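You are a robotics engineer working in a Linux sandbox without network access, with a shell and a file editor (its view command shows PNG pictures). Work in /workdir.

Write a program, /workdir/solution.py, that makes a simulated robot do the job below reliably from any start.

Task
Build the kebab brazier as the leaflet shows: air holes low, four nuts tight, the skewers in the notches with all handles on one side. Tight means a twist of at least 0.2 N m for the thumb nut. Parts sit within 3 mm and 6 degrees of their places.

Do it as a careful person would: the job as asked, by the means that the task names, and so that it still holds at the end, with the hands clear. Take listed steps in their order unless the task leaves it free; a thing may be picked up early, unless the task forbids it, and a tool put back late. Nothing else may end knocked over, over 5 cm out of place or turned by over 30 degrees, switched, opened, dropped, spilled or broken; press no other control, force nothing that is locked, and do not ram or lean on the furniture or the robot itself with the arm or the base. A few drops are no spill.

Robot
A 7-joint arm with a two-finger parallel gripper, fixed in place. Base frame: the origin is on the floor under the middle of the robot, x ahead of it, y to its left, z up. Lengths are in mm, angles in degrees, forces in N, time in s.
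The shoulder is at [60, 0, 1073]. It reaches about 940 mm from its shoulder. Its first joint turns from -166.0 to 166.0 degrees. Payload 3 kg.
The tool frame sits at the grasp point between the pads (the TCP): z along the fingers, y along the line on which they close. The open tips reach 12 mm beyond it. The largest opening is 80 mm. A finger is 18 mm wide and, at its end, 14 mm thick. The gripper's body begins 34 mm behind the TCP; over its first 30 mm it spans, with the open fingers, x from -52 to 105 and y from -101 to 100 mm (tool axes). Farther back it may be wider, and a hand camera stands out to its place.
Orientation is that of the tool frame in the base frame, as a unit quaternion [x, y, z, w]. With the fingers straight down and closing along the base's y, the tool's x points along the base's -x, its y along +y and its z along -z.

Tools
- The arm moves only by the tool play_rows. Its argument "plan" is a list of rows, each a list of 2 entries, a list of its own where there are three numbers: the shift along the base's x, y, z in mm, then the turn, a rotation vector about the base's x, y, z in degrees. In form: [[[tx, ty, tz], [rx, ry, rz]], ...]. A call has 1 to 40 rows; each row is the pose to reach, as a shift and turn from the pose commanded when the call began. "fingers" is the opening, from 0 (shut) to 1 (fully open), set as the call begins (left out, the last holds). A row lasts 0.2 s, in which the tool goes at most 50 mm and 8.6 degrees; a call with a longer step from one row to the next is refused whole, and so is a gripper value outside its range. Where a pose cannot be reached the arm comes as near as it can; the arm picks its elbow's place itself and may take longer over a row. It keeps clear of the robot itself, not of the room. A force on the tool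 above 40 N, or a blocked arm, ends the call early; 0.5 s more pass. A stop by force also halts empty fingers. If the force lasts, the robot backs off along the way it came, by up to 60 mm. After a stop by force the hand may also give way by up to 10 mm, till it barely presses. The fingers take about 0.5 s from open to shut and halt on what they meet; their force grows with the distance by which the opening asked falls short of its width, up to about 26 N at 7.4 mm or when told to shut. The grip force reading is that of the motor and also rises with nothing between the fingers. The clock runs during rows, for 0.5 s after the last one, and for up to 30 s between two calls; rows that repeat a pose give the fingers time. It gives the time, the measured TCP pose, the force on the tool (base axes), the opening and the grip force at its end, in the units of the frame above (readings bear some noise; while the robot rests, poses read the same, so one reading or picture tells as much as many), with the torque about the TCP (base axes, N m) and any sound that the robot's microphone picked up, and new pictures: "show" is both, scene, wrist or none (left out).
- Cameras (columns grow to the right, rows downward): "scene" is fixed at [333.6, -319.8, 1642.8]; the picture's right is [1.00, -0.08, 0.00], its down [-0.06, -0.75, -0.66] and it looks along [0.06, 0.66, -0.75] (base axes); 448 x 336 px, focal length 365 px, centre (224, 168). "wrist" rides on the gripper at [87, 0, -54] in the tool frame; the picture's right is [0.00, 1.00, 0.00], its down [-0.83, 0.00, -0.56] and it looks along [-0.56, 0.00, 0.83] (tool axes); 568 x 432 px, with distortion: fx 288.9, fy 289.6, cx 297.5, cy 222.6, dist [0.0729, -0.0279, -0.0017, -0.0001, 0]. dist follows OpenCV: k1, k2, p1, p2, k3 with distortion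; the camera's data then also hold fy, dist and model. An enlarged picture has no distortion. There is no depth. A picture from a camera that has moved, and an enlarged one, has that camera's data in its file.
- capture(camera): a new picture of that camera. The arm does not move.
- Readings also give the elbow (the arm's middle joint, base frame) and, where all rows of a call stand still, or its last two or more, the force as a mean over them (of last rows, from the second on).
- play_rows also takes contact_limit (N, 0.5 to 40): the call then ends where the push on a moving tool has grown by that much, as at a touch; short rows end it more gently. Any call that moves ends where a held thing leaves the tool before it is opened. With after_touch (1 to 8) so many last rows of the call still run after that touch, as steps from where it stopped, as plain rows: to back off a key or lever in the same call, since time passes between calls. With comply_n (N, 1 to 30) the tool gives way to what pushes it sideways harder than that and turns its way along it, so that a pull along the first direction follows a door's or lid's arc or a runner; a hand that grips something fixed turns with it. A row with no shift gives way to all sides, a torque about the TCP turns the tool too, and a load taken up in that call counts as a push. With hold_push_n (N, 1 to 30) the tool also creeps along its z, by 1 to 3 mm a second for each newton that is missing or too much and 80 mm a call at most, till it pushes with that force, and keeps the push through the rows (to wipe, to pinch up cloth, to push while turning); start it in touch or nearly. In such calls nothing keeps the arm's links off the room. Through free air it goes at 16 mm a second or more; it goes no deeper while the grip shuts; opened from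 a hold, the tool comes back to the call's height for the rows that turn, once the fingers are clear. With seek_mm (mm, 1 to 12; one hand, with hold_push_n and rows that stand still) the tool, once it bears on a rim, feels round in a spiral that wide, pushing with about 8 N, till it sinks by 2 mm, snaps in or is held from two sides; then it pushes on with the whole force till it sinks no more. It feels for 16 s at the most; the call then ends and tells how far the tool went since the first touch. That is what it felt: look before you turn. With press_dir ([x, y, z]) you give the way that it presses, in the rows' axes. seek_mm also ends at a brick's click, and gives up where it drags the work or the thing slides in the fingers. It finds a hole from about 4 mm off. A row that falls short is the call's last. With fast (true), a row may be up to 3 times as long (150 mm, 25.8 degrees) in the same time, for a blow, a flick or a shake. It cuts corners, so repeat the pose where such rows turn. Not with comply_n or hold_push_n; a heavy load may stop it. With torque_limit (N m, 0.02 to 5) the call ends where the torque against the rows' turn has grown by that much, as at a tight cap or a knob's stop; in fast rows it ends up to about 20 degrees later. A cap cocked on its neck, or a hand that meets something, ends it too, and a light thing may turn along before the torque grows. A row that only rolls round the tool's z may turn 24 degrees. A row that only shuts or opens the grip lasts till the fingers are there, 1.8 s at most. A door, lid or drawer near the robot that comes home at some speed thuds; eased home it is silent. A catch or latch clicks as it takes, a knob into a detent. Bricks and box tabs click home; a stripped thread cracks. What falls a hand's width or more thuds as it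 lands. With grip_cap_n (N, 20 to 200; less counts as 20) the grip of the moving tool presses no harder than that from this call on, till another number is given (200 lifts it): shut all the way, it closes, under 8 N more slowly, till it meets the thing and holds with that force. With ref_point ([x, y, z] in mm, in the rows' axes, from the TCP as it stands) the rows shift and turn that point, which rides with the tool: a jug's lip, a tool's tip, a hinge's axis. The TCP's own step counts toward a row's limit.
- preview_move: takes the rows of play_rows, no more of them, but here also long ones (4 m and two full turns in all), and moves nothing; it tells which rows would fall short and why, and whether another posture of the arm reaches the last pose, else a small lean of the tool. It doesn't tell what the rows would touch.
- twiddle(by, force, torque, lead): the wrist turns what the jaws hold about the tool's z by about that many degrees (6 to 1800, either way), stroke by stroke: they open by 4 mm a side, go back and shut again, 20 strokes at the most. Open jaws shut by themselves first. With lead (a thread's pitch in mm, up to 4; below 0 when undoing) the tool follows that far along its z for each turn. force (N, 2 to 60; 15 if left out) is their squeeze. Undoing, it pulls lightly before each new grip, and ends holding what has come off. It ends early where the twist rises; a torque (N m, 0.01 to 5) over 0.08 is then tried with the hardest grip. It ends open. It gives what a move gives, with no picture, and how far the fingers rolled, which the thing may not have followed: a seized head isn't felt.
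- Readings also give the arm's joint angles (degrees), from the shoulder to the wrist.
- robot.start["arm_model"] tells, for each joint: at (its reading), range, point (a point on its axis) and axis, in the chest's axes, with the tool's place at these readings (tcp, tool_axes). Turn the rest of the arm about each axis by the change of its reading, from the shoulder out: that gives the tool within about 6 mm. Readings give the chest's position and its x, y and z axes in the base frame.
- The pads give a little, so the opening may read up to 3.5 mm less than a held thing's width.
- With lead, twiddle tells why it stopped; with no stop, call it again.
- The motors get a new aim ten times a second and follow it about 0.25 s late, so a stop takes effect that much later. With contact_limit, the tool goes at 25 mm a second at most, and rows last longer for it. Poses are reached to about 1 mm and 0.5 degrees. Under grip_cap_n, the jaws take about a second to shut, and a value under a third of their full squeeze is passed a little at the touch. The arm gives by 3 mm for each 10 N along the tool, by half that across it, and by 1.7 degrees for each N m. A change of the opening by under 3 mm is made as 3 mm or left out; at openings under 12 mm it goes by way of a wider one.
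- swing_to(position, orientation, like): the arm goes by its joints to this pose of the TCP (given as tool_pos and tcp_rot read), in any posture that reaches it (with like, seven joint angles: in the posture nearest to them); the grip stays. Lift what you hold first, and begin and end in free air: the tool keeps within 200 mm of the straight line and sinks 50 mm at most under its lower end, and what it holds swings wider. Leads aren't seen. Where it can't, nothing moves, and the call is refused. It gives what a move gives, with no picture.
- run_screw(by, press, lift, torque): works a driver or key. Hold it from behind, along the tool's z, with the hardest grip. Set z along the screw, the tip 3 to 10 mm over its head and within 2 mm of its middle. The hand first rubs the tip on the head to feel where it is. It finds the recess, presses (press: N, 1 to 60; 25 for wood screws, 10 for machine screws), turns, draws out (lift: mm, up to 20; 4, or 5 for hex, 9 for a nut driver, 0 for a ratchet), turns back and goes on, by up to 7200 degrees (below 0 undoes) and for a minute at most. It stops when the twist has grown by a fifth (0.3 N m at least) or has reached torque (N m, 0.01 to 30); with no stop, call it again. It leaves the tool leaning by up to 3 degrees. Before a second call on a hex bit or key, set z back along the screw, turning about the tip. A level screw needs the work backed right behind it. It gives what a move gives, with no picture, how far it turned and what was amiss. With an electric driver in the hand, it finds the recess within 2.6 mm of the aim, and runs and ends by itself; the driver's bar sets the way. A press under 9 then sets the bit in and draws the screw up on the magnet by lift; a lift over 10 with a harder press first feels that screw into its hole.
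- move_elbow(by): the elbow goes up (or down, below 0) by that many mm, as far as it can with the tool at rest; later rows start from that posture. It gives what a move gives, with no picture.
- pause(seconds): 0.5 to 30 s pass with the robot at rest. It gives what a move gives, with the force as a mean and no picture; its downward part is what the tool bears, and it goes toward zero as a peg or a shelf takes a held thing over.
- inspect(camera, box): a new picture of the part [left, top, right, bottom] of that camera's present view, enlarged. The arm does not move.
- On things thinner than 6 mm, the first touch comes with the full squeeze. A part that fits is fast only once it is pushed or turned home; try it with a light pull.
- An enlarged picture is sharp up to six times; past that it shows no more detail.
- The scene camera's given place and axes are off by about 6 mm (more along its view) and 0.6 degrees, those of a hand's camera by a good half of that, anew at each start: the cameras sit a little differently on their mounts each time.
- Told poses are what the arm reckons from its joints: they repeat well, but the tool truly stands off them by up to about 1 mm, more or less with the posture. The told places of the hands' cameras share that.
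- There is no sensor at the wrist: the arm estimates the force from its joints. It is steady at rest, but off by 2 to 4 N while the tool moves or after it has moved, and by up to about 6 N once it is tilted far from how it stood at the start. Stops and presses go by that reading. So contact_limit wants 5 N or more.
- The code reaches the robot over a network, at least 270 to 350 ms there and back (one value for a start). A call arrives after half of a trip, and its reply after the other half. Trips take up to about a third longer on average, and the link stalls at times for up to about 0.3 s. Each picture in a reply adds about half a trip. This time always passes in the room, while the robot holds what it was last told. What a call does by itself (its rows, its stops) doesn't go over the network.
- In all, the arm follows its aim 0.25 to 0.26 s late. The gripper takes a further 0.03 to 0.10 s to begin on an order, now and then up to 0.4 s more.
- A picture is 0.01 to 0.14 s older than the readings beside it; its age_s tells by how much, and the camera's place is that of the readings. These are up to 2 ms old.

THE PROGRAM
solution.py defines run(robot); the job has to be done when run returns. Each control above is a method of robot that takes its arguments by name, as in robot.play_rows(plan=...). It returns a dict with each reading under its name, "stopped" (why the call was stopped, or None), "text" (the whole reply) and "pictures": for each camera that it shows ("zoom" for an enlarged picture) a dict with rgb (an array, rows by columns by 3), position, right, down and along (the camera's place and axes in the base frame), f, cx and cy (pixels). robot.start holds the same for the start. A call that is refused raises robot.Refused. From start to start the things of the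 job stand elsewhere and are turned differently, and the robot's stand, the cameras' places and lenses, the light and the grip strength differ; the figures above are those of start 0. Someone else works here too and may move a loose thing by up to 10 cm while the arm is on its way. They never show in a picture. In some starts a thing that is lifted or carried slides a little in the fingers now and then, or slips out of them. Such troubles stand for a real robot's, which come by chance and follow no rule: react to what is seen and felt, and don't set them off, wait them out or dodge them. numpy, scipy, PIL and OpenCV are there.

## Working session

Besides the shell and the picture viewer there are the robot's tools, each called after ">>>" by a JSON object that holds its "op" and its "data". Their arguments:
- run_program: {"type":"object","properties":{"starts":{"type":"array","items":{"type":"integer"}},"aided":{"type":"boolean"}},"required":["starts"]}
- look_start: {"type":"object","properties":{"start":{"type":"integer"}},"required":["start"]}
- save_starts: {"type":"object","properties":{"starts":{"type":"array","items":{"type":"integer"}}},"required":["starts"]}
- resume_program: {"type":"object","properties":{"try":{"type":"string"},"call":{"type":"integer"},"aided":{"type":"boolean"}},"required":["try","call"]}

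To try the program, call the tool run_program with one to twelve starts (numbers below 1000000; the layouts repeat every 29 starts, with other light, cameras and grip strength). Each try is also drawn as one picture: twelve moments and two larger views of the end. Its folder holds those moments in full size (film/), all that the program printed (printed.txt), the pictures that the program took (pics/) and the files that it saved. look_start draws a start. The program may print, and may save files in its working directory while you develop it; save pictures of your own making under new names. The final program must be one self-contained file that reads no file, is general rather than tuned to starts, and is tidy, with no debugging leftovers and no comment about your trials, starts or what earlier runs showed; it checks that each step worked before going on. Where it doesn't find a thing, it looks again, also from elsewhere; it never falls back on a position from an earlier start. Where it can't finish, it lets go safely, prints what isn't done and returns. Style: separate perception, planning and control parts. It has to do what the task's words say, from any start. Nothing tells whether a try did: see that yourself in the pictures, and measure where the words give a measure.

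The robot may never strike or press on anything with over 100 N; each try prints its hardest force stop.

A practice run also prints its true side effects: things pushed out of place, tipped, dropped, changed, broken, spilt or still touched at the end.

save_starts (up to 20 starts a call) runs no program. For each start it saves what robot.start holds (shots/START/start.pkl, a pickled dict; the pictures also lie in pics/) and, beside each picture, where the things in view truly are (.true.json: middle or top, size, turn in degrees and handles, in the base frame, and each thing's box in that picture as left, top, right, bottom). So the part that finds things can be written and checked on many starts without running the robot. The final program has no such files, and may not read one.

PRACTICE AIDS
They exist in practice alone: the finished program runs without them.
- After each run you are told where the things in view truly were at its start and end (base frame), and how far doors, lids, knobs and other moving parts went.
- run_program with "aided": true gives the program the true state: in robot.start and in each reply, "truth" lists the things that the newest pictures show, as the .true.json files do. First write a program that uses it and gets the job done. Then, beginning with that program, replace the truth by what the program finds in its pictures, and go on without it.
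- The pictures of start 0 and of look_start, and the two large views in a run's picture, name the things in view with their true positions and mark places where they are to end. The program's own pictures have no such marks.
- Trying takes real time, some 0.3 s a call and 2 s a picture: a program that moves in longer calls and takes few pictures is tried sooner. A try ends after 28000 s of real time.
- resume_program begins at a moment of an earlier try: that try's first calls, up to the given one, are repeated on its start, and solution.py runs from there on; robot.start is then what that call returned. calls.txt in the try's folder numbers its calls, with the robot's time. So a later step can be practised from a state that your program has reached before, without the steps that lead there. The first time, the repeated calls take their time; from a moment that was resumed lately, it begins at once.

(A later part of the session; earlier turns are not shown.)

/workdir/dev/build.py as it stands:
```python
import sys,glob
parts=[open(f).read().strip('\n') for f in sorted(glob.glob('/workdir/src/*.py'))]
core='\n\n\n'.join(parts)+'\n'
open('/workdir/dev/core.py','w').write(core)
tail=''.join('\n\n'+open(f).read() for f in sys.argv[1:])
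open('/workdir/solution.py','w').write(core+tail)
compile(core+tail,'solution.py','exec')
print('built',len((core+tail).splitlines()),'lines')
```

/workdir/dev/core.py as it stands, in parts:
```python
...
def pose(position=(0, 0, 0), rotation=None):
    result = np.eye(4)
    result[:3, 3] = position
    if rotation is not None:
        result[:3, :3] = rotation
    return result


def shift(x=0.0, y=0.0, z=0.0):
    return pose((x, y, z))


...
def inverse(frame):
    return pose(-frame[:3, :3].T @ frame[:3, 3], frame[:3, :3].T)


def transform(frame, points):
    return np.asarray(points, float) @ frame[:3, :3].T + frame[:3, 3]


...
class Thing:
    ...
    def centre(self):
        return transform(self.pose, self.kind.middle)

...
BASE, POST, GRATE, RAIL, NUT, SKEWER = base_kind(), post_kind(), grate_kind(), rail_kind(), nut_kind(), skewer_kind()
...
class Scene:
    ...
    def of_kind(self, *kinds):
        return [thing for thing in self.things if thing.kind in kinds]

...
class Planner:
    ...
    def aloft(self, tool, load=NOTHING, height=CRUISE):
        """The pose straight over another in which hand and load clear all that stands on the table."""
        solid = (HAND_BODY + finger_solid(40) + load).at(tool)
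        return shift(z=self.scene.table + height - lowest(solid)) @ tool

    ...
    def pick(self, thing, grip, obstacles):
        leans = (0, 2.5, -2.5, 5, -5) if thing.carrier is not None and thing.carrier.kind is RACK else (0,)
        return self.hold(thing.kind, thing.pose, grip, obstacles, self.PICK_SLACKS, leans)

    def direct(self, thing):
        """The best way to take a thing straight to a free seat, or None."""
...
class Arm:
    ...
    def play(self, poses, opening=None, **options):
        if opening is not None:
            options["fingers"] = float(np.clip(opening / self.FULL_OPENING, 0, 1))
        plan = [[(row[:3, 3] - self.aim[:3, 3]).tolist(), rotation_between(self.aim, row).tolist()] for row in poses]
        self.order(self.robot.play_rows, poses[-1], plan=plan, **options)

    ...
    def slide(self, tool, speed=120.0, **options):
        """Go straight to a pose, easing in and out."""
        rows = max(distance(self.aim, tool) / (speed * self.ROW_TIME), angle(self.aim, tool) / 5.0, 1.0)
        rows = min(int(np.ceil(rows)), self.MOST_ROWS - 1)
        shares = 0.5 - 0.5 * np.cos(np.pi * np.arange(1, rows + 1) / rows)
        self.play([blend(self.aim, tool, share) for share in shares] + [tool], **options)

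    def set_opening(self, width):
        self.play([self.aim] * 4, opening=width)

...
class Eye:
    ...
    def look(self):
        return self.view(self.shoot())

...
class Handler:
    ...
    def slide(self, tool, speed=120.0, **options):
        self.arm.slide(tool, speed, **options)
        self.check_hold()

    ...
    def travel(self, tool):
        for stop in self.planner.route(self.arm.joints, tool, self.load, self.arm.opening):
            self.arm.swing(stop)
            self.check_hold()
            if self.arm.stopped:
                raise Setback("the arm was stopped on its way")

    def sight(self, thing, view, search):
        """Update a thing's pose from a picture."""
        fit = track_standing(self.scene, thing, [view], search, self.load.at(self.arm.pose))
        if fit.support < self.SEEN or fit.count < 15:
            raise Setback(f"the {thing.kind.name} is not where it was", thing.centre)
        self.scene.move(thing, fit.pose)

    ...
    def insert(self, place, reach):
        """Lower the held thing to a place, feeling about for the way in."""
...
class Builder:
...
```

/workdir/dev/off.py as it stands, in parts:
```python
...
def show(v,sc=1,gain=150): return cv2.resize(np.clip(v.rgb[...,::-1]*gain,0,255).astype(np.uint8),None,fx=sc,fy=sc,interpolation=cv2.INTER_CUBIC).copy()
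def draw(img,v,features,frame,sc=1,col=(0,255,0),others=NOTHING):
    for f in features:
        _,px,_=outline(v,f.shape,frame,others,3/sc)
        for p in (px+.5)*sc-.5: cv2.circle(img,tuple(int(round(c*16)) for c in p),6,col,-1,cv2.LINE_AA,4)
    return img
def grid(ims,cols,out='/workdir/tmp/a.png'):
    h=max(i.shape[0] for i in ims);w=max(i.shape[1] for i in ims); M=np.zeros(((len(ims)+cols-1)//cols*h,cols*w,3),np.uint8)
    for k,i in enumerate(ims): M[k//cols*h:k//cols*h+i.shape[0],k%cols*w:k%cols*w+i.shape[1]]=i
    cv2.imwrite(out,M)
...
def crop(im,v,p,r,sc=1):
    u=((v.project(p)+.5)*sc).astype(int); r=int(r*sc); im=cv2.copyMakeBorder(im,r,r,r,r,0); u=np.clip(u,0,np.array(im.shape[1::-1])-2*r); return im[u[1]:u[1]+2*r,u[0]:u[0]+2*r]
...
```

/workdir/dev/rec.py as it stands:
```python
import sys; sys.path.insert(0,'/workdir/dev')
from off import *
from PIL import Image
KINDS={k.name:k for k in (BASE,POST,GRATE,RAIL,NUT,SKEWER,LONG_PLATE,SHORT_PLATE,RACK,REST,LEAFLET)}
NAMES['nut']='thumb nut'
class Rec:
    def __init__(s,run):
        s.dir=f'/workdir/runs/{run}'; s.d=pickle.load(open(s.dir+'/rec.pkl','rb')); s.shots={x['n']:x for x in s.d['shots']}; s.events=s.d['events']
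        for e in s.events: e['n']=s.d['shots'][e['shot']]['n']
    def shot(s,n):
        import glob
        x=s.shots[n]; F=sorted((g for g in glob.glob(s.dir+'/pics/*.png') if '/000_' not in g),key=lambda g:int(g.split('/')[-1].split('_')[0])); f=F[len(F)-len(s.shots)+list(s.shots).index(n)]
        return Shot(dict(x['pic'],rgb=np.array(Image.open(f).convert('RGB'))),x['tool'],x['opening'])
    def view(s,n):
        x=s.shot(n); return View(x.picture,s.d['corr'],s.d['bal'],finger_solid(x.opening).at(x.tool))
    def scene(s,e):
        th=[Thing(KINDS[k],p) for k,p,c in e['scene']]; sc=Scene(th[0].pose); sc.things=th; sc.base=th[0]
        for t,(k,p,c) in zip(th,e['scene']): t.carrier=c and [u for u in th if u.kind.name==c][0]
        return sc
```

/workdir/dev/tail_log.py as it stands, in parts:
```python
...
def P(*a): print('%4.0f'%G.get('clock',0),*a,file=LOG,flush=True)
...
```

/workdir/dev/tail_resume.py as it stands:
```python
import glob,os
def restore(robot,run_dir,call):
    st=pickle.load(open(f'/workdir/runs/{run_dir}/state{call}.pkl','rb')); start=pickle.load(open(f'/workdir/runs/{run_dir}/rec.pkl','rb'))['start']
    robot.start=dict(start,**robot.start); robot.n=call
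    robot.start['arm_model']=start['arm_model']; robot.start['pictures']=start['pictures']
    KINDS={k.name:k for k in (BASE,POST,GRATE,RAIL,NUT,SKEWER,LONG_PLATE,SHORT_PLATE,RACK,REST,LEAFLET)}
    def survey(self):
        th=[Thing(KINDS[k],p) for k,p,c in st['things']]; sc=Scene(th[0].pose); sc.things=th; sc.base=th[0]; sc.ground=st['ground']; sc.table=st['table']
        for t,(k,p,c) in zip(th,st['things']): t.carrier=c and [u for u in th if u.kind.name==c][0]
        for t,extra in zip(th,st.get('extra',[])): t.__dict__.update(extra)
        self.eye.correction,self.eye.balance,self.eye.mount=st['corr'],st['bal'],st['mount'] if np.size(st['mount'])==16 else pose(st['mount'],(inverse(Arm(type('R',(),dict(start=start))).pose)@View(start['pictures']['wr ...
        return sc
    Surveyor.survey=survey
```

View /workdir/runs/023_start1/film.png

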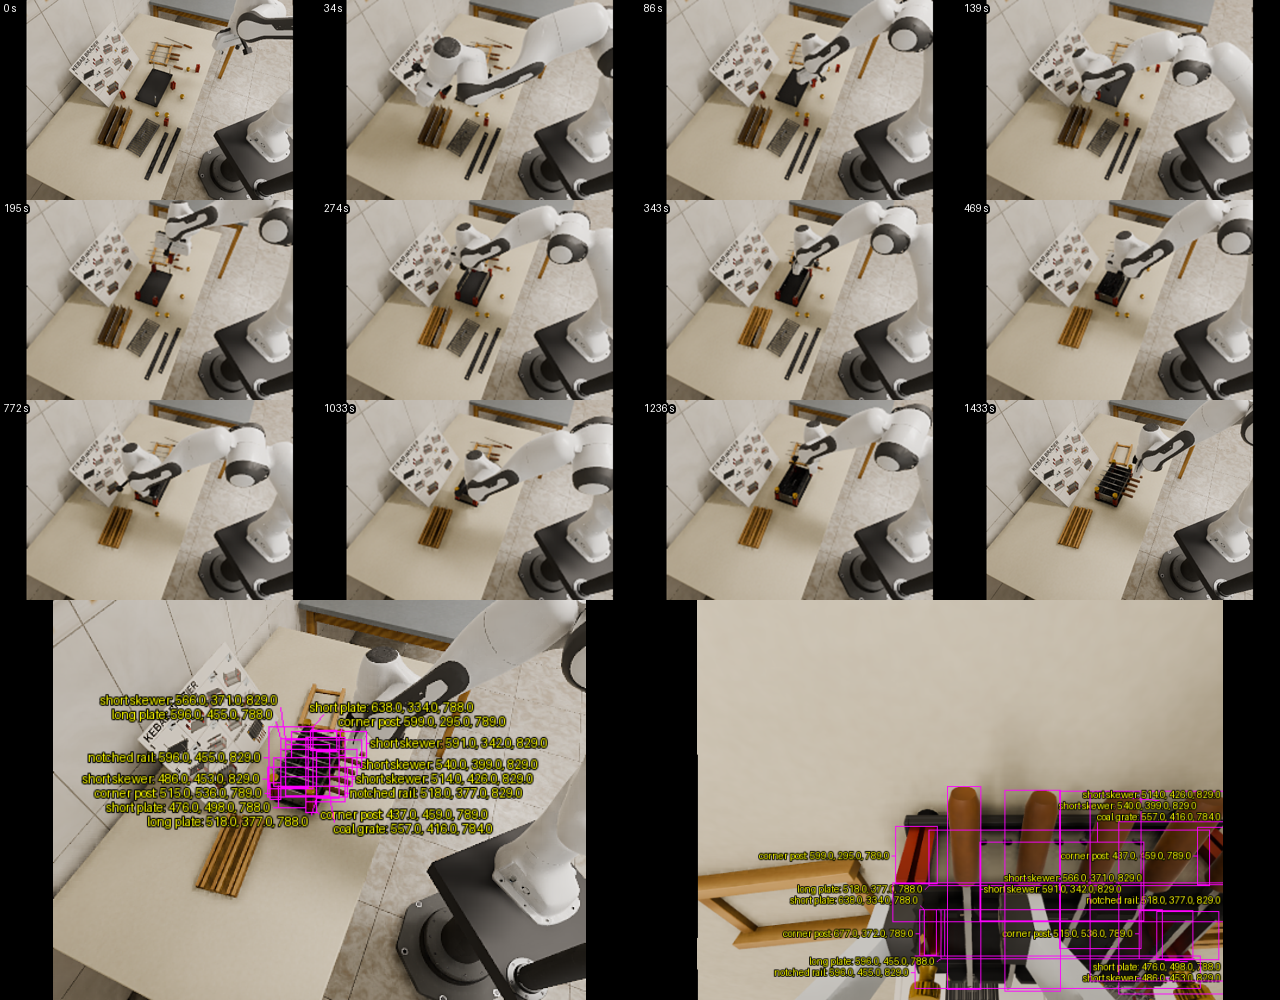

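```bash
cd /workdir; for s in 0 10; do echo "== $s"; awk '/PLAN.*long plate/{f=1} f' runs/023_start$s/out.txt | cut -c1-130 | tail -52; done
```

```text
== 0
 208 PLAN #119 long plate [-350.  112.    5.] -> base [  0. -55.  18.] (x27 z54 y0 r0 p0) cost 0 open 23.0 16.0
 213   see #122 long plate 126/141 [ 0.4  0.4  0.  -0. ] ERR [ 0.2  0.3 -0.5] yaw 0.4 tilt 0/0
 216   see #124 long plate 163/193 [-0.2 -0.2  0.   0. ] ERR [-0.1  0.3 -0.5] yaw 0.4 tilt 0/0
 222   grasped 2.4
 230   held #132 259/301 [-0.4 -0.2 -2.1 -1.3 -0.5  0.1] ERR [-0.5  0.3  2. ] yaw -0.0 tilt 1/0
 230   base #132 73/73 [-0.9 -0.3  0. ]
 232   held #134 279/301 [ 0.1  0.1 -2.4 -0.  -0.5 -0.1] ERR [-1.4  0.4  3.9] yaw -0.0 tilt 0/1
 237   lower 6 gap -2.6 F [ 2.1  0.9 -1.9] o 2.4 
 237   held #137 282/302 [ 0.1 -0.2 -0.2 -0.1 -0.1  0.1] ERR [-0.8  0.5  4.3] yaw -0.0 tilt 0/2
 241   lower 6 gap 4.2 F [ 1.6 -0.6  1.2] o 2.4 stopped in row 10: the force o
 245   seated #141 54/160 [-0.   1.7  0.   0.   0.   0. ] ERR [-2.  -0.4 -0.5] yaw 0.1 tilt 0/0
 245 PLAN #141 long plate [-347.  154.    5.] -> base [ 0. 55. 18.] (x27 z54 y0 r0 p-6) cost 6 open 23.0 16.0
 250   see #144 long plate 122/139 [ 0.   0.1  0.  -0. ] ERR [-0.3  0.7 -0.5] yaw 0.4 tilt 0/0
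 253   see #146 long plate 153/189 [-0.1 -0.2  0.  -0. ] ERR [-0.5  0.7 -0.5] yaw 0.4 tilt 0/0
 259   grasped 2.4
 267   held #154 300/310 [ 1.3 -0.8 -7.2 -0.5  1.9 -0.1] ERR [ 2.7 -1.9  5.6] yaw 0.2 tilt 2/0
 267   base #154 67/82 [-0.5 -0.3  0.3]
 269   held #156 306/312 [-0.8 -0.1 -2.5 -0.  -2.   0.1] ERR [ 1.3 -1.1  8.6] yaw 0.2 tilt 2/2
 273   lower 6 gap 11.8 F [ 2.7  0.9 -2.6] o 2.4 stopped in row 6: the force on
 273   held #159 302/312 [-0.5  0.1 -1.2 -0.1 -2.4  0. ] ERR [ 1.6  0.1 10.7] yaw 0.2 tilt 3/2
 276   held #162 307/312 [-0.  -0.  -0.1  0.   0.   0. ] ERR [ 0.7 -0.3 10.6] yaw -0.5 tilt 0/1
 281   lower 6 gap -2.8 F [ 1.9  1.  -2.3] o 2.4 
 281   held #165 300/312 [-0.2  0.2 -0.5 -0.2 -0.4 -0. ] ERR [ 0.2  0.5 11.3] yaw -0.4 tilt 0/1
 285   lower 6 gap 10.8 F [ 2.7  0.8 -2.1] o 2.4 stopped in row 9: the force on
 286   lower 11 gap 10.7 F [ 1.4 -0.4  0. ] o 2.4 stopped in row 3: the force on
 290   held #170 304/309 [-0.1  0.   0.  -0.1 -0.5  0. ] ERR [ 0.3  0.  10.5] yaw -0.5 tilt 1/0
 294   lower 6 gap -2.2 F [ 4.2  1.3 -1.8] o 2.4 
 294   held #173 306/311 [-0.1  0.2 -0.1  0.1 -0.1 -0.2] ERR [ 0.4  0.4 11.3] yaw 0.6 tilt 0/1
 298   lower 6 gap 12.8 F [ 3.3 -0.8 -1.2] o 2.4 stopped in row 8: the force on
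 300   lower 11 gap 10.7 F [ 2.8 -0.3  1. ] o 2.4 stopped in row 3: the force on
 303   held #178 302/311 [-0.1 -0.1 -0.2  0.1 -0.6  0. ] ERR [ 1.1 -0.5 11.1] yaw 0.3 tilt 1/1
 308   lower 6 gap -2.9 F [ 2.3  0.8 -2. ] o 2.4 
 308   held #181 301/313 [ 0.2  0.1  0.7 -0.1  0.7 -0. ] ERR [ 0.6 -0.7  9.6] yaw 0.3 tilt 1/1
 311   lower 6 gap 11.1 F [ 2.5  0.5 -2.9] o 2.4 stopped in row 9: the force on
 313   lower 11 gap 10.9 F [ 2.1  0.4 -1. ] o 2.4 stopped in row 3: the force on
 316   held #186 303/311 [-0.2  0.  -0.3 -0.1 -0.5  0. ] ERR [ 0.7  0.5 11.2] yaw 0.3 tilt 1/0
 320   lower 6 gap 16.0 F [ 3.   0.5 -2.6] o 2.4 stopped in row 5: the force on
 320   held #189 299/310 [-0.1  0.1 -0.  -0.  -1.2 -0. ] ERR [ 0.8 -0.1 11.1] yaw 0.3 tilt 1/1
 322   lower 6 gap 69.1 F [ 5.1 -2.2 -1.7] o 2.4 stopped in row 4: the force on
 324   lower 11 gap 60.8 F [ 4.4 -0.8 -2. ] o 2.4 stopped in row 5: the force on
 327   held #194 300/311 [-0.3  0.2  0.6 -0.  -3.9 -0.1] ERR [ 1.9 -0.   9. ] yaw 0.5 tilt 4/5
 331   lower 6 gap 9.7 F [ 3.   0.9 -2.4] o 2.4 stopped in row 6: the force on
 331   held #197 278/310 [-0.1 -0.1  0.1 -0.  -1.1  0. ] ERR [ 0.9 -0.5  8.8] yaw 0.5 tilt 2/3
 334   lower 6 gap 62.9 F [ 3.2 -0.5 -2. ] o 2.4 stopped in row 4: the force on
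 336   lower 11 gap 53.1 F [ 5.  -2.4 -1.9] o 2.4 stopped in row 4: the force on
 337 SETBACK #200 the long plate does not go in None
 337 END cpu 19
== 10
 238 PLAN #139 long plate [-327.   82.    5.] -> base [  0. -55.  18.] (x27 z54 y0 r0 p0) cost 0 open 23.0 16.0
 244   see #142 long plate 122/137 [ 1.8 -0.4  0.  -0.1] ERR [ 3.  -2.7 -0.1] yaw -0.2 tilt 0/0
 246   see #144 long plate 145/175 [-2.2  0.2  0.   0.1] ERR [ 1.7 -0.9 -0.1] yaw -0.1 tilt 0/0
 252   grasped 2.3
 260   held #152 248/261 [ 0.  -0.2 -1.4 -0.7 -0.4  0.1] ERR [ 1.  -0.8  1.9] yaw 0.4 tilt 1/0
 260   base #152 27/84 [0.1 0.7 0.1]
 261   held #154 246/263 [ 0.1 -0.1 -2.  -0.7 -0.4  0. ] ERR [ 1.  -0.9  1.9] yaw 0.4 tilt 1/0
 266   lower 6 gap 6.9 F [ 0.6  1.2 -1.9] o 2.3 stopped in row 7: the force on
 266   held #157 256/261 [-0.1 -0.1 -1.1 -0.1 -3.7  0.1] ERR [ 0.4 -0.9  3.7] yaw -0.3 tilt 4/3
 269   held #160 252/261 [ 0.  -0.1 -1.   0.  -0.5  0. ] ERR [ 0.7 -0.2  5.6] yaw -0.4 tilt 1/1
 273   lower 6 gap 5.0 F [ 4.   2.1 -2.3] o 2.3 stopped in row 7: the force on
 273   held #163 239/250 [-0.9 -0.1 -1.3 -0.2  4.3  0.1] ERR [-1.6  1.4  7. ] yaw -0.3 tilt 5/9
 277   held #166 236/251 [-0.   0.  -0.8 -0.2 -0.4  0.1] ERR [-0.9  0.4  8.3] yaw -0.7 tilt 0/4
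 281   lower 6 gap 6.6 F [ 0.4  1.8 -2.8] o 2.3 stopped in row 6: the force on
 281   held #169 237/251 [-0.1  0.  -0.2 -0.   0.8 -0. ] ERR [-1.3  0.7  7.5] yaw -0.6 tilt 0/5
 283   lower 6 gap 60.3 F [ 1.6  1.8 -2.6] o 2.3 stopped in row 3: the force on
 285   lower 11 gap 45.2 F [1.3 2.7 0.5] o 2.3 stopped in row 5: the force on
 288   held #174 117/235 [ 0.5  1.3 -0.6 -0.2  9.1 -0.9] ERR [-5.2  2.1  9.4] yaw 0.9 tilt 9/18
 292   lower 6 gap -0.7 F [ 2.2  3.4 -1.6] o 2.3 stopped in row 8: the force on
 292   held #177 177/211 [ 1.5  0.6  2.2  0.6  7.9 -0.9] ERR [-2.1 -1.8  5. ] yaw 1.4 tilt 8/11
 296   held #180 147/214 [ 0.8  0.1  3.2  0.2  2.4 -0.1] ERR [ 0.2 -3.2  1.1] yaw 1.4 tilt 2/3
 301   lower 6 gap -0.4 F [2.  0.2 1.8] o 2.3 
 301   held #183 259/273 [-0.1 -1.3  1.4 -1.5 -2.7  1.7] ERR [ 0.1 -1.9 -1. ] yaw 0.1 tilt 4/4
 304   held #186 197/233 [-0.1 -0.4 -0.4  2.1 -0.2 -0.5] ERR [ 1.6 -0.6 -0.5] yaw 0.1 tilt 2/2
 309   lower 6 gap 4.8 F [ 1.1  0.5 -1. ] o 2.3 stopped in row 7: the force on
 309   held #189 208/237 [ 0.1 -0.1 -1.   0.1 -1.4  0. ] ERR [ 1.1 -0.5  0.5] yaw -0.6 tilt 2/2
 311   lower 6 gap 59.7 F [ 0.4  1.  -0.6] o 2.3 stopped in row 3: the force on
 314   lower 11 gap 21.9 F [ 0.8  1.  -0.7] o 2.3 stopped in row 8: the force on
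 315 SETBACK #192 the long plate does not go in None
 315 END cpu 20
```

```bash
cd /workdir; cat > tmp/v1.py <<'EOF'
import sys; sys.path.insert(0,'/workdir/dev')
from rec import *
ims=[]
args=sys.argv[1:]; r=int(args[0]); sc=float(args[1]); cols=int(args[2]); pt=eval(args[3])
for a in args[4:]:
    run,ns=a.split(':'); R=Rec(run)
    for n in map(int,ns.split(',')):
        v=R.view(n); im=show(v,sc)
        for e in R.events:
            if e['n']==n and r>=0:
                for f in KINDS[e['kind']].features: draw(im,v,[f],e['fit'][0],sc)
        if pt and abs(v.focal[0]-289)<5: im=crop(im,v,transform(R.shots[n]['tool'],pt),abs(r),sc)
        cv2.putText(im,run[-2:]+' %d'%n,(5,20),0,.7,(0,255,255),2); ims.append(im)
grid(ims,cols)
EOF
python3 tmp/v1.py -55 4 4 "(54,0,54)" 023_start1:178,181,184,187,195,203,222,225
```

```text
(no output)
```

View /workdir/tmp/a.png

```text
read_image /workdir/tmp/a.png failed: ret.returncode=1, ret.stderr=b'convert: the picture is 9088x3472 pixels; each side may be at most 4096\n'
```

```bash
cd /workdir; sed -i 's/v=R.view(n); im=show(v,sc)/v=R.view(n); sc=float(args[1]) if abs(v.focal[0]-289)<5 else 1; im=show(v,sc)/' tmp/v1.py; python3 tmp/v1.py -55 4 3 "(54,0,54)" 023_start1:178,181,184,187,195,203
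```

```text
(no output)
```

View /workdir/tmp/a.png

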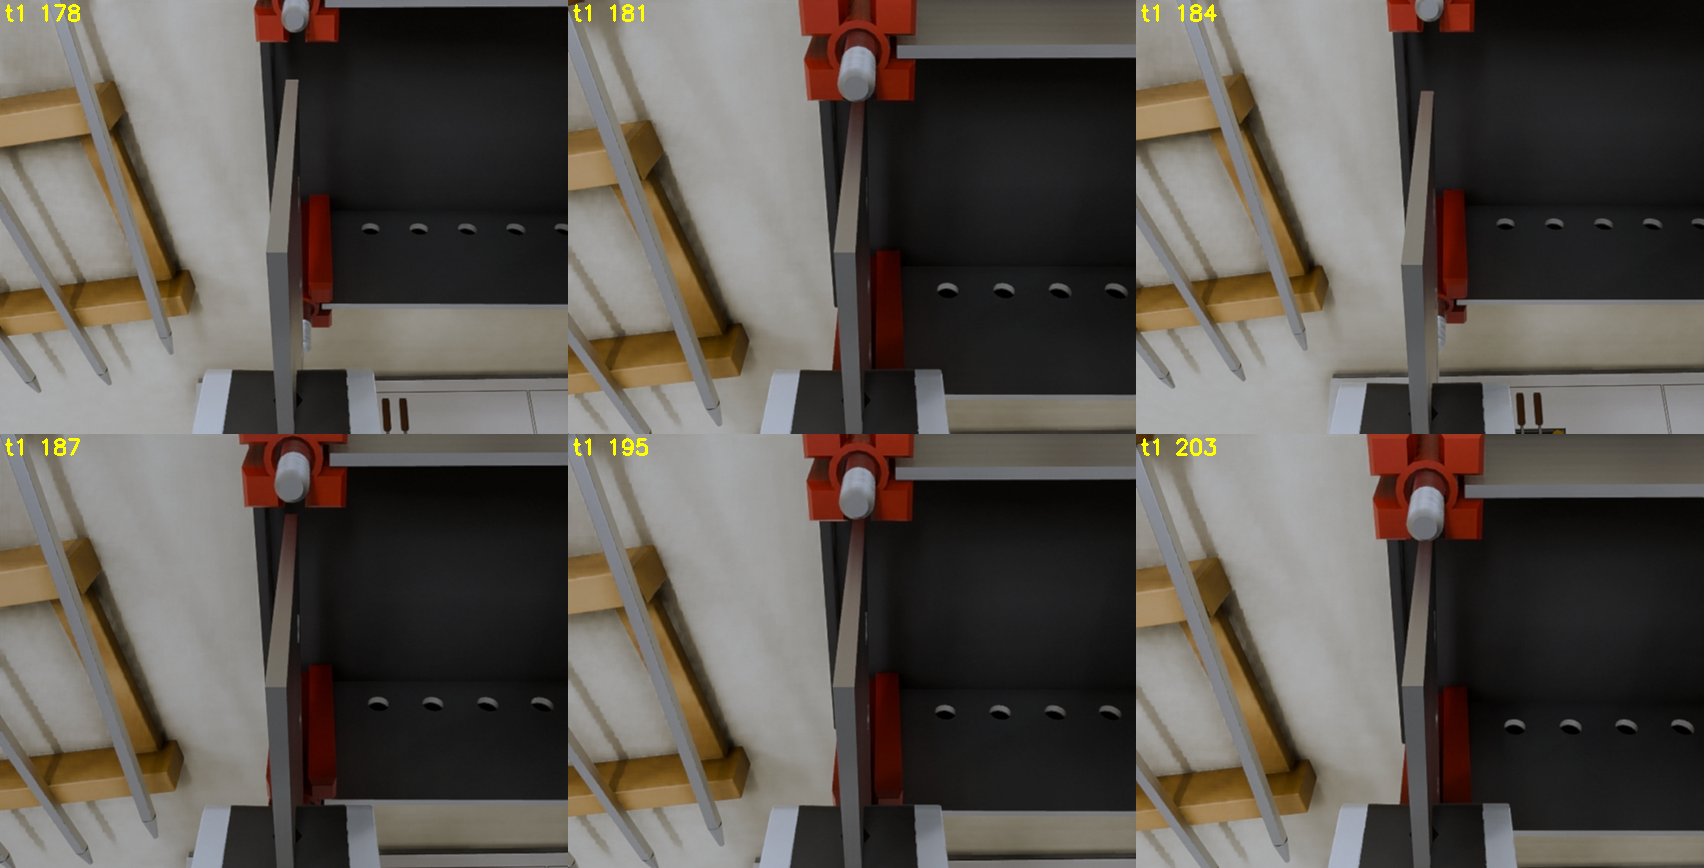

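```bash
cd /workdir; echo == 5; awk '/PLAN.*rail/{f=1} f' runs/023_start5/out.txt | cut -c1-130 | grep -v twiddle | head -48; echo == 2;  grep -E "PLAN|SETB|STOP|miss|SOUND" runs/023_start2/out.txt | cut -c1-130 | tail -22; echo == 8;  grep -E "PLAN|SETB|STOP|miss|SOUND" runs/023_start8/out.txt | cut -c1-130 | tail -14
```

```text
== 5
 442 PLAN #249 rail [-264. -173.    0.] -> base [ 0. 55. 80.] (x0 z20 y0 r0 p0) cost 2 open 26.0 19.0
 448   see #252 rail 144/147 [-0.1  0.3  0.   0.1] ERR [ 0.5  0.8 -0.2] yaw -0.3 tilt 0/0
 451   see #254 rail 202/202 [-0.1 -0.2  0.  -0.1] ERR [ 0.7  0.8 -0.2] yaw -0.4 tilt 0/0
 457   grasped 5.9
 465   held #262 84/155 [-0.  -0.2  0.   0.   0.  -0.1] ERR [ 0.3  0.3 -0. ] yaw 0.1 tilt 0/0
 465   base #262 0/0 [0. 0. 0.]
 468   held #264 84/156 [-0.  -0.2 -0.1  0.  -0.1 -0.1] ERR [-0.3  0.5 -0.3] yaw 0.1 tilt 0/0
 472   lower 6 gap -0.2 F [-2.1 -0.7 -1.7] o 5.9 stopped in row 7: the force on
 476   seated #269 132/194 [-0.4  0.5  0.   0.   0.  -0.1] ERR [-0.3  0.7 -0.2] yaw 0.0 tilt 0/0
 476 PLAN #269 rail [-337. -224.    0.] -> base [ -0. -55.  80.] (x0 z20 y0 r0 p0) cost 2 open 26.0 19.0
 480   see #272 rail 135/147 [0.3 0.3 0.  0. ] ERR [-0.2  1.1 -0.2] yaw 0.3 tilt 0/0
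 484   see #274 rail 201/201 [ 0.   0.1  0.  -0.1] ERR [-0.3  1.  -0.2] yaw 0.2 tilt 0/0
 490   grasped 5.9
 498   held #282 99/157 [-0.3  0.4  5.  -0.1 -3.8  0.7] ERR [-1.7  0.7 -5.1] yaw -0.7 tilt 4/0
 498   base #282 0/0 [0. 0. 0.]
 501   held #284 103/156 [-0.   0.4  1.5 -0.1  0.9 -0.2] ERR [-0.9  0.1 -6.5] yaw -0.8 tilt 1/4
 505   lower 6 gap 8.2 F [-1.2  0.6 -0.1] o 5.9 stopped in row 6: the force on
 506   lower 11 gap 8.1 F [-1.7  1.8 -0.5] o 5.9 stopped in row 2: the force on
 508   held #290 100/155 [-0.1  0.3  1.4 -0.1  0.1 -0.1] ERR [-1.2  0.2 -6.7] yaw -0.8 tilt 0/3
 513   lower 6 gap 8.7 F [-2.2  2.4 -3.7] o 5.9 stopped in row 5: the force on
 514   lower 11 gap 6.7 F [-2.1  1.7 -2. ] o 5.9 stopped in row 3: the force on
 517   held #296 104/156 [-0.   0.2  1.4 -0.1  1.5 -0.3] ERR [-1.1 -0.5 -8. ] yaw -0.8 tilt 2/3
 521   lower 6 gap 11.0 F [ 0.   0.1 -1.3] o 5.9 stopped in row 5: the force on
 522   lower 11 gap 10.9 F [-0.5  0.  -1.6] o 5.9 stopped in row 2: the force on
 525   held #302 105/156 [-0.   0.1  0.1 -0.  -1.2 -0.1] ERR [-1.3 -0.4 -8.3] yaw -0.8 tilt 1/0
 529   lower 6 gap 1.5 F [-0.2 -1.8  0.7] o 5.9 stopped in row 7: the force on
 533   seated #307 122/201 [-1.1  0.2  0.   0.   0.   0. ] ERR [ -0.1  -2.1 -10.2] yaw -1.0 tilt 0/5
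 533 PLAN #307 nut [  38. -146.    0.] -> base [-115.   55.   86.] (x0 z26 y0 r0 p0) cost 1 open 46.0 39.0
 537   see #310 nut 36/39 [0. 0. 0. 0.] 
 540   see #312 nut 56/57 [ 0.  -0.5  0.   0. ] 
 546   grasped 24.7
 554   held #320 15/50 [-0.1 -0.2  0.1  0.1  1.5 -0. ] 
 554   base #320 0/0 [0. 0. 0.]
 556   held #322 28/122 [-0.6 -0.2  0.1  0.2  3.7 -0. ] 
 559   lower 6 gap 6.9 F [-0.7 -0.5  1.6] o 24.5 stopped in row 4: the force on
 730   seated #334 40/60 [ 1.3 -0.8  0.   0.   0.   0. ] 
 730 PLAN #334 nut [  91. -152.    0.] -> base [115.  55.  86.] (x0 z26 y0 r0 p0) cost 0 open 46.0 39.0
 736   see #337 nut 32/39 [-0.1 -0.3  0.   0. ] 
 738   see #339 nut 55/57 [-0.2 -0.5  0.   0. ] 
 744   grasped 25.1
 753   held #347 39/51 [ 0.5 -0.2  0.1  0.1 -0.  -0. ] 
 753   base #347 25/68 [-0.1 -0.2 -0.1]
 755   held #349 91/121 [ 0.3 -0.3  0.2  0.1  0.2 -0. ] 
 759   lower 6 gap 11.6 F [ 0.4 -0.2  1.4] o 25.1 stopped in row 4: the force on
 760   lower 11 gap 10.9 F [ 1.3 -1.1  0.8] o 25.1 stopped in row 3: the force on
 940   seated #362 35/58 [ 1.4 -1.6  0.   0.   0.   0. ] 
 940 PLAN #362 nut [  50. -239.    0.] -> base [-115.  -55.   86.] (x0 z26 y0 r0 p0) cost 1 open 46.0 39.0
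 947   see #365 nut 30/39 [ 0.2 -0.5  0.   0. ] 
== 2
 431 SETBACK #252 the grate is not where it was [277.2 541.9 765.9]
 454   missing []
 454 PLAN #266 grate [-289.  -59.    0.] -> base [ 0.  0. 18.] (x0 z47 y0 r0 p0) cost 0 open 28.0 21.0
 464 SETBACK #271 the grate is not where it was [277.3 542.  765.9]
 487   missing []
 487 PLAN #285 grate [-289.  -59.    0.] -> base [ 0.  0. 18.] (x0 z47 y0 r0 p0) cost 0 open 28.0 21.0
 497 SETBACK #290 the grate is not where it was [277.2 541.9 765.9]
 520   missing []
 520 PLAN #304 grate [-289.  -59.    0.] -> base [ 0.  0. 18.] (x0 z47 y0 r0 p0) cost 0 open 28.0 21.0
 555 PLAN #324 nut [-23. 122.   0.] -> None [ 368. -202.    0.] (x0 z27 y0 r0 p13) cost 3 open 46.0 39.0
 594 PLAN #344 rail [-327. -161.    0.] -> base [ 0. 55. 80.] (x0 z20 y0 r0 p0) cost 2 open 26.0 19.0
 628 PLAN #365 rail [-334. -222.    0.] -> base [  0. -55.  80.] (x0 z20 y0 r0 p0) cost 2 open 26.0 19.0
 657 PLAN #385 nut [ -87. -193.    0.] -> base [-115.   55.   86.] (x0 z26 y0 r0 p0) cost 0 open 46.0 39.0
 858 PLAN #413 nut [  34. -242.    0.] -> base [-115.  -55.   86.] (x0 z26 y0 r0 p0) cost 1 open 46.0 39.0
1067 PLAN #441 nut [ 368. -202.    0.] -> base [115.  55.  86.] (x0 z26 y0 r0 p0) cost 0 open 46.0 39.0
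1273 PLAN #469 nut [ 122. -120.    0.] -> base [115. -55.  86.] (x0 z26 y0 r0 p0) cost 10 open 46.0 39.0
1505 PLAN #520 skewer [317.  68.  24.] -> base [-76. -24.  89.] (x-70 z5 y180 r0 p0) cost 2 open 26.0 29.0
1536 PLAN #540 skewer [220. -10.   6.] -> base [-38. -24.  89.] (x-70 z5 y180 r0 p-6) cost 12 open 36.0 25.0
1549   STOP play_rows stopped in row 1: the force on the tool passed its limit at 40 N (the readings are from after the stop); the
1566 PLAN #560 skewer [360.  64.  24.] -> base [  0. -24.  89.] (x-70 z5 y180 r0 p0) cost 7 open 26.0 25.0
1596 PLAN #580 skewer [404.  60.  24.] -> base [ 38. -24.  89.] (x-70 z5 y180 r0 p0) cost 5 open 36.0 29.0
1627 PLAN #600 skewer [472. -91.   6.] -> base [ 76. -24.  89.] (x-70 z5 y0 r0 p-6) cost 16 open 36.0 25.0
== 8
 542 PLAN #305 nut [-107. -215.    0.] -> base [115.  55.  86.] (x0 z26 y0 r0 p0) cost 0 open 46.0 39.0
 739 PLAN #332 nut [ 269. -214.    0.] -> base [115. -55.  86.] (x0 z26 y0 r0 p0) cost 0 open 46.0 39.0
 938 PLAN #357 nut [ 325. -190.    0.] -> base [-115.   55.   86.] (x0 z26 y0 r0 p0) cost 0 open 41.0 39.0
1142 PLAN #385 nut [ -83. -118.    0.] -> None [-107. -215.    0.] (x0 z27 y0 r0 p-13) cost 3 open 46.0 39.0
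1179 PLAN #405 nut [-107. -215.    0.] -> base [-115.  -55.   86.] (x0 z26 y0 r0 p0) cost 0 open 46.0 39.0
1370 PLAN #432 skewer [253. -35.  24.] -> base [-76. -24.  89.] (x-70 z5 y180 r0 p0) cost 2 open 26.0 29.0
1400 PLAN #452 skewer [297. -34.  24.] -> base [-38. -24.  89.] (x-70 z5 y180 r0 p0) cost 5 open 36.0 29.0
1432 PLAN #472 skewer [360. -28.  24.] -> base [ -0. -24.  89.] (x-70 z5 y180 r0 p0) cost 5 open 31.0 29.0
1464 PLAN #492 skewer [ 164. -136.    6.] -> base [ 38. -24.  89.] (x-70 z5 y180 r0 p-6) cost 12 open 36.0 29.0
1476   STOP play_rows stopped in row 1: the force on the tool passed its limit at 40 N (the readings are from after the stop); the
1478 SETBACK #501 the fingers did not close on the skewer [612.7 238.6 744.3]
1503   missing []
1503 PLAN #515 skewer [ 164. -136.    6.] -> base [ 38. -24.  89.] (x-70 z5 y180 r0 p-6) cost 12 open 36.0 29.0
1535 PLAN #535 skewer [429. -33.  24.] -> base [ 76. -24.  89.] (x-70 z5 y180 r0 p0) cost 5 open 36.0 29.0
```

```bash
cd /workdir; grep -B4 -A9 "STOP" runs/023_start2/out.txt | cut -c1-330;  grep -B3 -A2 "STOP" runs/023_start8/out.txt runs/023_start1/out.txt -h | cut -c1-400; grep -B3 "SETBACK" runs/023_start2/out.txt | cut -c1-130 | head -12; python3 tmp/v1.py 55 1 3 None 023_start5:264,282,284 023_start2:250,252,271
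```

```text
1536   seated #540 130/147 [-0.9  0.1  0.   0.   0.   0. ] ERR [0.4 0.5 0.4] yaw -0.2 tilt 0/0
1536 PLAN #540 skewer [220. -10.   6.] -> base [-38. -24.  89.] (x-70 z5 y180 r0 p-6) cost 12 open 36.0 25.0
1541   see #543 skewer 112/126 [-0.7  0.2 -0.2  0.1] ERR [-0.7  1.7  0.2] yaw 0.6 tilt 1/2
1544   see #545 skewer 123/148 [ 0.2 -0.2 -0.8 -0. ] ERR [-0.4  1.9 -0.6] yaw 0.5 tilt 1/2
1549   STOP play_rows stopped in row 1: the force on the tool passed its limit at 40 N (the readings are from after the stop); the commanded pose is now the measured one [645.3 153.8 753.3]
1549   grasped 14.4
1556   held #553 32/118 [ 0.3 -0.3 -0.3  0.1 -3.3  0.5] ERR [ 28.2 -27.1  58.5] yaw -0.4 tilt 3/0
1556   base #553 80/85 [ 0.2 -1.5 -0.3]
1558   held #555 35/191 [-0.3  0.3  2.8 -0.   5.8 -0.1] ERR [ 26.7 -26.3  18.9] yaw -0.3 tilt 6/0
1563   lower 6 gap -2.6 F [-0.9  1.5 -0.2] o 16.8 
1566   seated #560 18/138 [ 0.  -0.7  0.   0.   0.   0. ] ERR [ 27.4 -26.3   0.4] yaw -0.2 tilt 0/0
1566 PLAN #560 skewer [360.  64.  24.] -> base [  0. -24.  89.] (x-70 z5 y180 r0 p0) cost 7 open 26.0 25.0
1571   see #563 skewer 124/136 [-1.2 -0.3 -0.8  0. ] ERR [0.2 0.9 0. ] yaw -0.0 tilt 1/0
1574   see #565 skewer 129/161 [ 0.7 -0.  -0.3  0.1] ERR [ 0.8  1.3 -0.3] yaw 0.1 tilt 1/0
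1464 PLAN #492 skewer [ 164. -136.    6.] -> base [ 38. -24.  89.] (x-70 z5 y180 r0 p-6) cost 12 open 36.0 29.0
1468   see #495 skewer 118/131 [-0.7  0.3 -0.8  0. ] ERR [ 0.6  0.  -0.3] yaw 0.1 tilt 1/2
1471   see #497 skewer 128/155 [ 0.5  0.3 -1.5 -0. ] ERR [ 0.7  0.6 -1.7] yaw 0.1 tilt 1/2
1476   STOP play_rows stopped in row 1: the force on the tool passed its limit at 40 N (the readings are from after the stop); the commanded pose is now the measured one [564.2 188.5 753.1]
1478 SETBACK #501 the fingers did not close on the skewer [612.7 238.6 744.3]
1503   missing []
--
 878 PLAN #344 nut [-171.  -90.    0.] -> base [-115.  -55.   86.] (x0 z26 y0 r0 p0) cost 2 open 46.0 39.0
 884   see #347 nut 31/38 [-0.9 -0.1  0.   0. ] 
 886   see #349 nut 53/54 [0.1 0.  0.  0. ] 
 891   STOP play_rows stopped in row 1: the force on the tool passed its limit at 40 N (the readings are from after the stop); the commanded pose is now the measured one [371.6 474.  766.6]
 891   grasped 24.4
 898   held #357 39/44 [-0.5 -0.   0.9  0.  -0.4 -0. ] 
 358 PLAN #209 grate [-288.  -61.    0.] -> base [ 0.  0. 18.] (x0 z47 y0 r0 p0) cost 0 open 28.0 21.0
 363   see #212 grate 82/142 [-1.2 -0.9  0.   1.4] ERR [ 0.7  0.8 -0.1] yaw 1.2 tilt 0/0
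 365   see #214 grate 49/160 [-0.2  1.7  0.   1.4] ERR [-0.5 -0.4 -0.1] yaw 2.5 tilt 0/0
 365 SETBACK #214 the grate is not where it was [276.7 541.8 765.9]
--
 388 PLAN #228 grate [-289.  -58.    0.] -> base [ 0.  0. 18.] (x0 z47 y0 r0 p0) cost 0 open 28.0 21.0
 396   see #231 grate 82/141 [-2.6  0.7  0.  -0.4] ERR [ 1.   0.9 -0.1] yaw 1.3 tilt 0/0
 398   see #233 grate 54/161 [0.4 1.9 0.  1.1] ERR [-0.6  0.1 -0.1] yaw 2.4 tilt 0/0
 398 SETBACK #233 the grate is not where it was [277.  541.9 765.9]
--
 421 PLAN #247 grate [-289.  -59.    0.] -> base [ 0.  0. 18.] (x0 z47 y0 r0 p0) cost 0 open 28.0 21.0
 429   see #250 grate 78/140 [-2.6 -0.1  0.   0. ] ERR [ 1.2  0.9 -0.1] yaw 1.2 tilt 0/0
```

View /workdir/tmp/a.png

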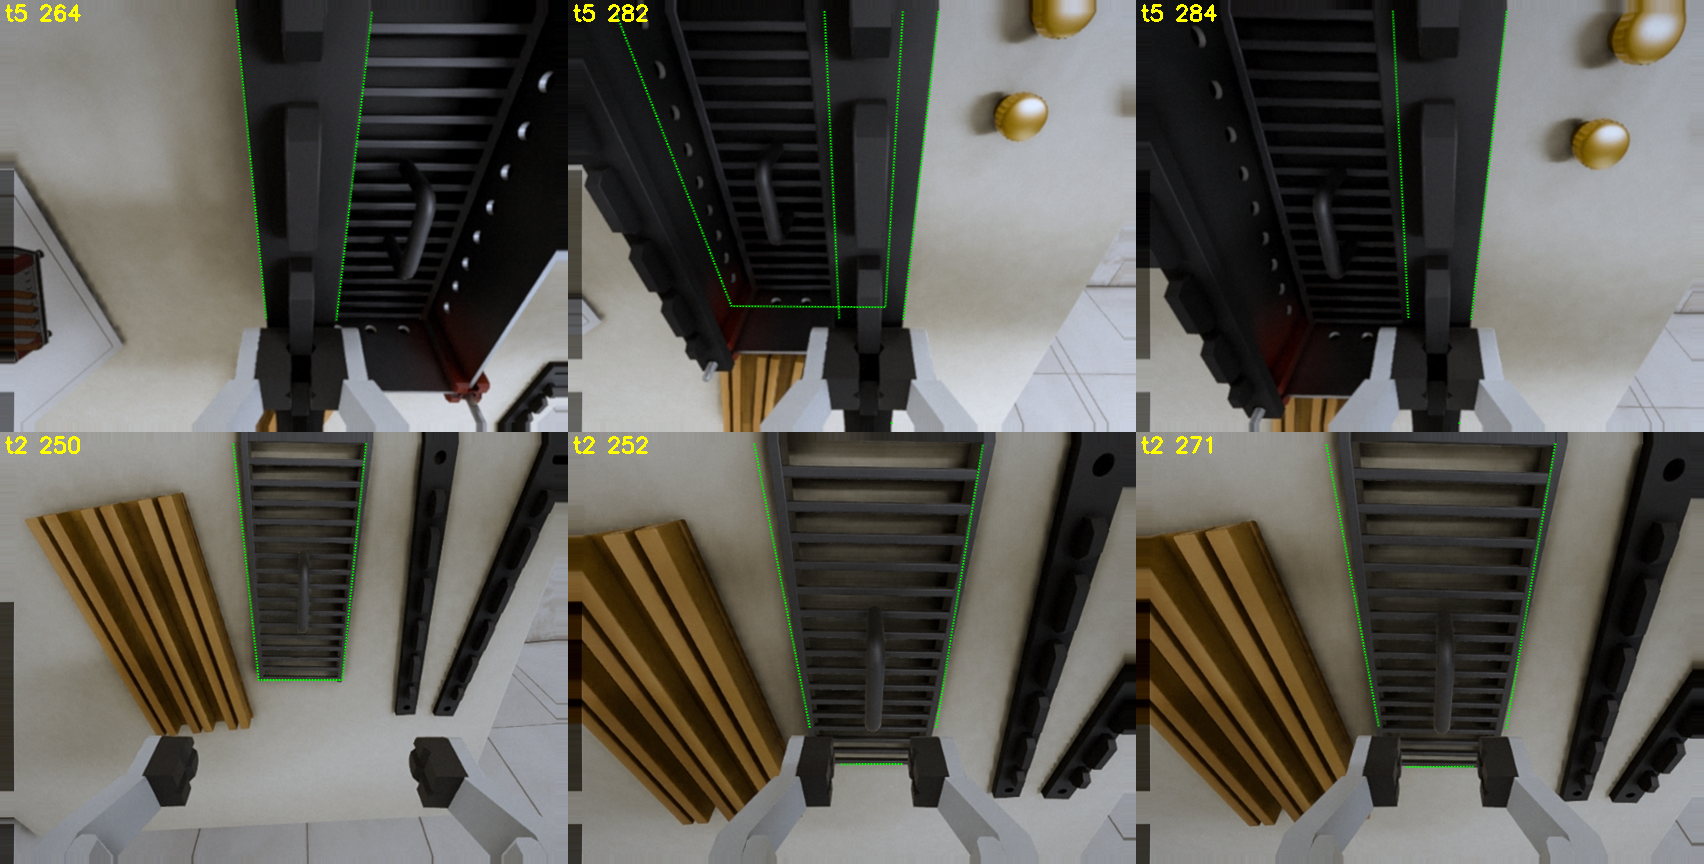

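```bash
cd /workdir
cat > dev/tail_e1.py <<'EOF'
def plain_run(robot):
    restore(robot,'020_start8',39)
    b=Builder(robot); h=b.handler; arm=b.arm; eye=b.eye; sc=b.scene; K=arm.kinematics; pl=b.planner
    rng=np.random.default_rng(0)
    sk=min(sc.of_kind(SKEWER),key=lambda t:t.centre[2]+np.linalg.norm(t.centre[:2])/50); nut=min(sc.of_kind(NUT),key=lambda t:np.linalg.norm(t.centre[:2]))
    for thing in (nut,sk):
        plan=pl.direct(thing)
        h.travel(pl.aloft(plan.pick.tool)); h.sight(thing,eye.look(),5)
        twin=inverse(thing.pose)@plan.pick.frame
        arm.slide(shift(z=30)@plan.pick.tool,opening=plan.pick.opening)
        for mode in ('plain','cap'):
          for i in range(10):
            dy=(1.5,-1.5,0,3,-3)[i%5]; dz=0 if thing is nut else (1.5,-1)[i//5]
            tool=shift(z=dz)@plan.pick.tool@shift(y=dy)
            arm.slide(shift(z=4)@tool); arm.slide(tool,40,contact_limit=8); st=arm.stopped; f0=np.array(G['rep']['wrist_force'])
            k=dict(grip_cap_n=200 if mode=='plain' else 100)
            arm.play([arm.aim]*6,opening=0,**k); r=G['rep']
            P(thing.kind.name,mode,dy,dz,'touch' if st else '','z %.1f'%arm.pose[2,3],f0,np.array(r['wrist_force']),r['opening'],r['gripper_force'],(r['stopped'] or '')[:60])
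            if r['stopped']: P(r['text'])
            arm.set_opening(plan.pick.opening)
        arm.slide(shift(z=120)@arm.aim)
EOF
python3 dev/build.py dev/tail_log.py dev/tail_resume.py dev/tail_e1.py; ls runs/017*/; grep -il slid runs/017*/*.txt
```

```text
built 1936 lines
runs/017_start1/:
calls.txt
film
film.png
log.pkl
out.txt
pics
printed.txt
solution.py

runs/017_start10/:
calls.txt
film
film.png
log.pkl
out.txt
pics
printed.txt
solution.py

runs/017_start14/:
calls.txt
film
film.png
log.pkl
out.txt
pics
printed.txt
solution.py

runs/017_start15/:
calls.txt
film
film.png
log.pkl
out.txt
pics
printed.txt
solution.py

runs/017_start2/:
calls.txt
film
film.png
log.pkl
out.txt
pics
printed.txt
solution.py

runs/017_start3/:
calls.txt
film
film.png
log.pkl
out.txt
pics
printed.txt
solution.py

runs/017_start5/:
calls.txt
film
film.png
log.pkl
out.txt
pics
printed.txt
solution.py

runs/017_start7/:
calls.txt
film
film.png
log.pkl
out.txt
pics
printed.txt
solution.py
```

>>> {"op": "resume_program", "data": {"try": "020_start8", "call": 39}}

```text
start 8: the program ran to its end; ended at 348 s after 170 calls; force stops 1, the hardest at 40 N; side effects: none; picture: runs/024_start8/film.png
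truly, at the start (base frame, mm): corner post middle [588.0, 608.0, 771.0], turned -98.0 degrees; corner post middle [412.0, 480.0, 771.0], turned 122.0 degrees; corner post middle [513.0, 343.0, 771.0], turned 117.0 degrees; corner post middle [679.0, 511.0, 771.0], turned 112.0 degrees; long plate middle [420.0, 691.0, 775.0], turned -43.0 degrees; short plate middle [345.0, 704.0, 775.0], turned -43.0 degrees; notched rail middle [180.0, 566.0, 749.0], turned -43.0 degrees; long plate middle [449.0, 721.0, 775.0], turned -43.0 degrees; short plate middle [438.0, 616.0, 775.0], turned -43.0 degrees; notched rail middle [258.0, 549.0, 749.0], turned -45.0 degrees; coal grate middle [315.0, 596.0, 766.0], turned -45.0 degrees; short skewer middle [746.0, 247.0, 764.0], turned -44.0 degrees; short skewer middle [778.0, 216.0, 764.0], turned -44.0 degrees; short skewer middle [612.0, 238.0, 746.0], turned -44.0 degrees; short skewer middle [827.0, 176.0, 764.0], turned -46.0 degrees; short skewer middle [872.0, 124.0, 764.0], turned -44.0 degrees
truly, at the end (base frame, mm): corner post middle [588.0, 608.0, 771.0], turned -98.0 degrees; corner post middle [513.0, 343.0, 771.0], turned 117.0 degrees; corner post middle [679.0, 511.0, 771.0], turned 112.0 degrees; long plate middle [420.0, 691.0, 775.0], turned -43.0 degrees; short plate middle [345.0, 704.0, 775.0], turned -43.0 degrees; long plate middle [449.0, 721.0, 775.0], turned -43.0 degrees; short plate middle [438.0, 616.0, 775.0], turned -43.0 degrees; notched rail middle [258.0, 549.0, 749.0], turned -45.0 degrees; coal grate middle [315.0, 596.0, 766.0], turned -45.0 degrees; short skewer middle [746.0, 247.0, 764.0], turned -44.0 degrees; short skewer middle [778.0, 216.0, 764.0], turned -44.0 degrees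; short skewer middle [617.0, 239.0, 746.0], turned 142.0 degrees; short skewer middle [827.0, 176.0, 764.0], turned -46.0 degrees; short skewer middle [872.0, 124.0, 764.0], turned -44.0 degrees; thumb nut middle [632.0, 111.0, 753.0], turned 43.0 degrees; thumb nut middle [652.0, 552.0, 753.0], turned 24.0 degrees
```

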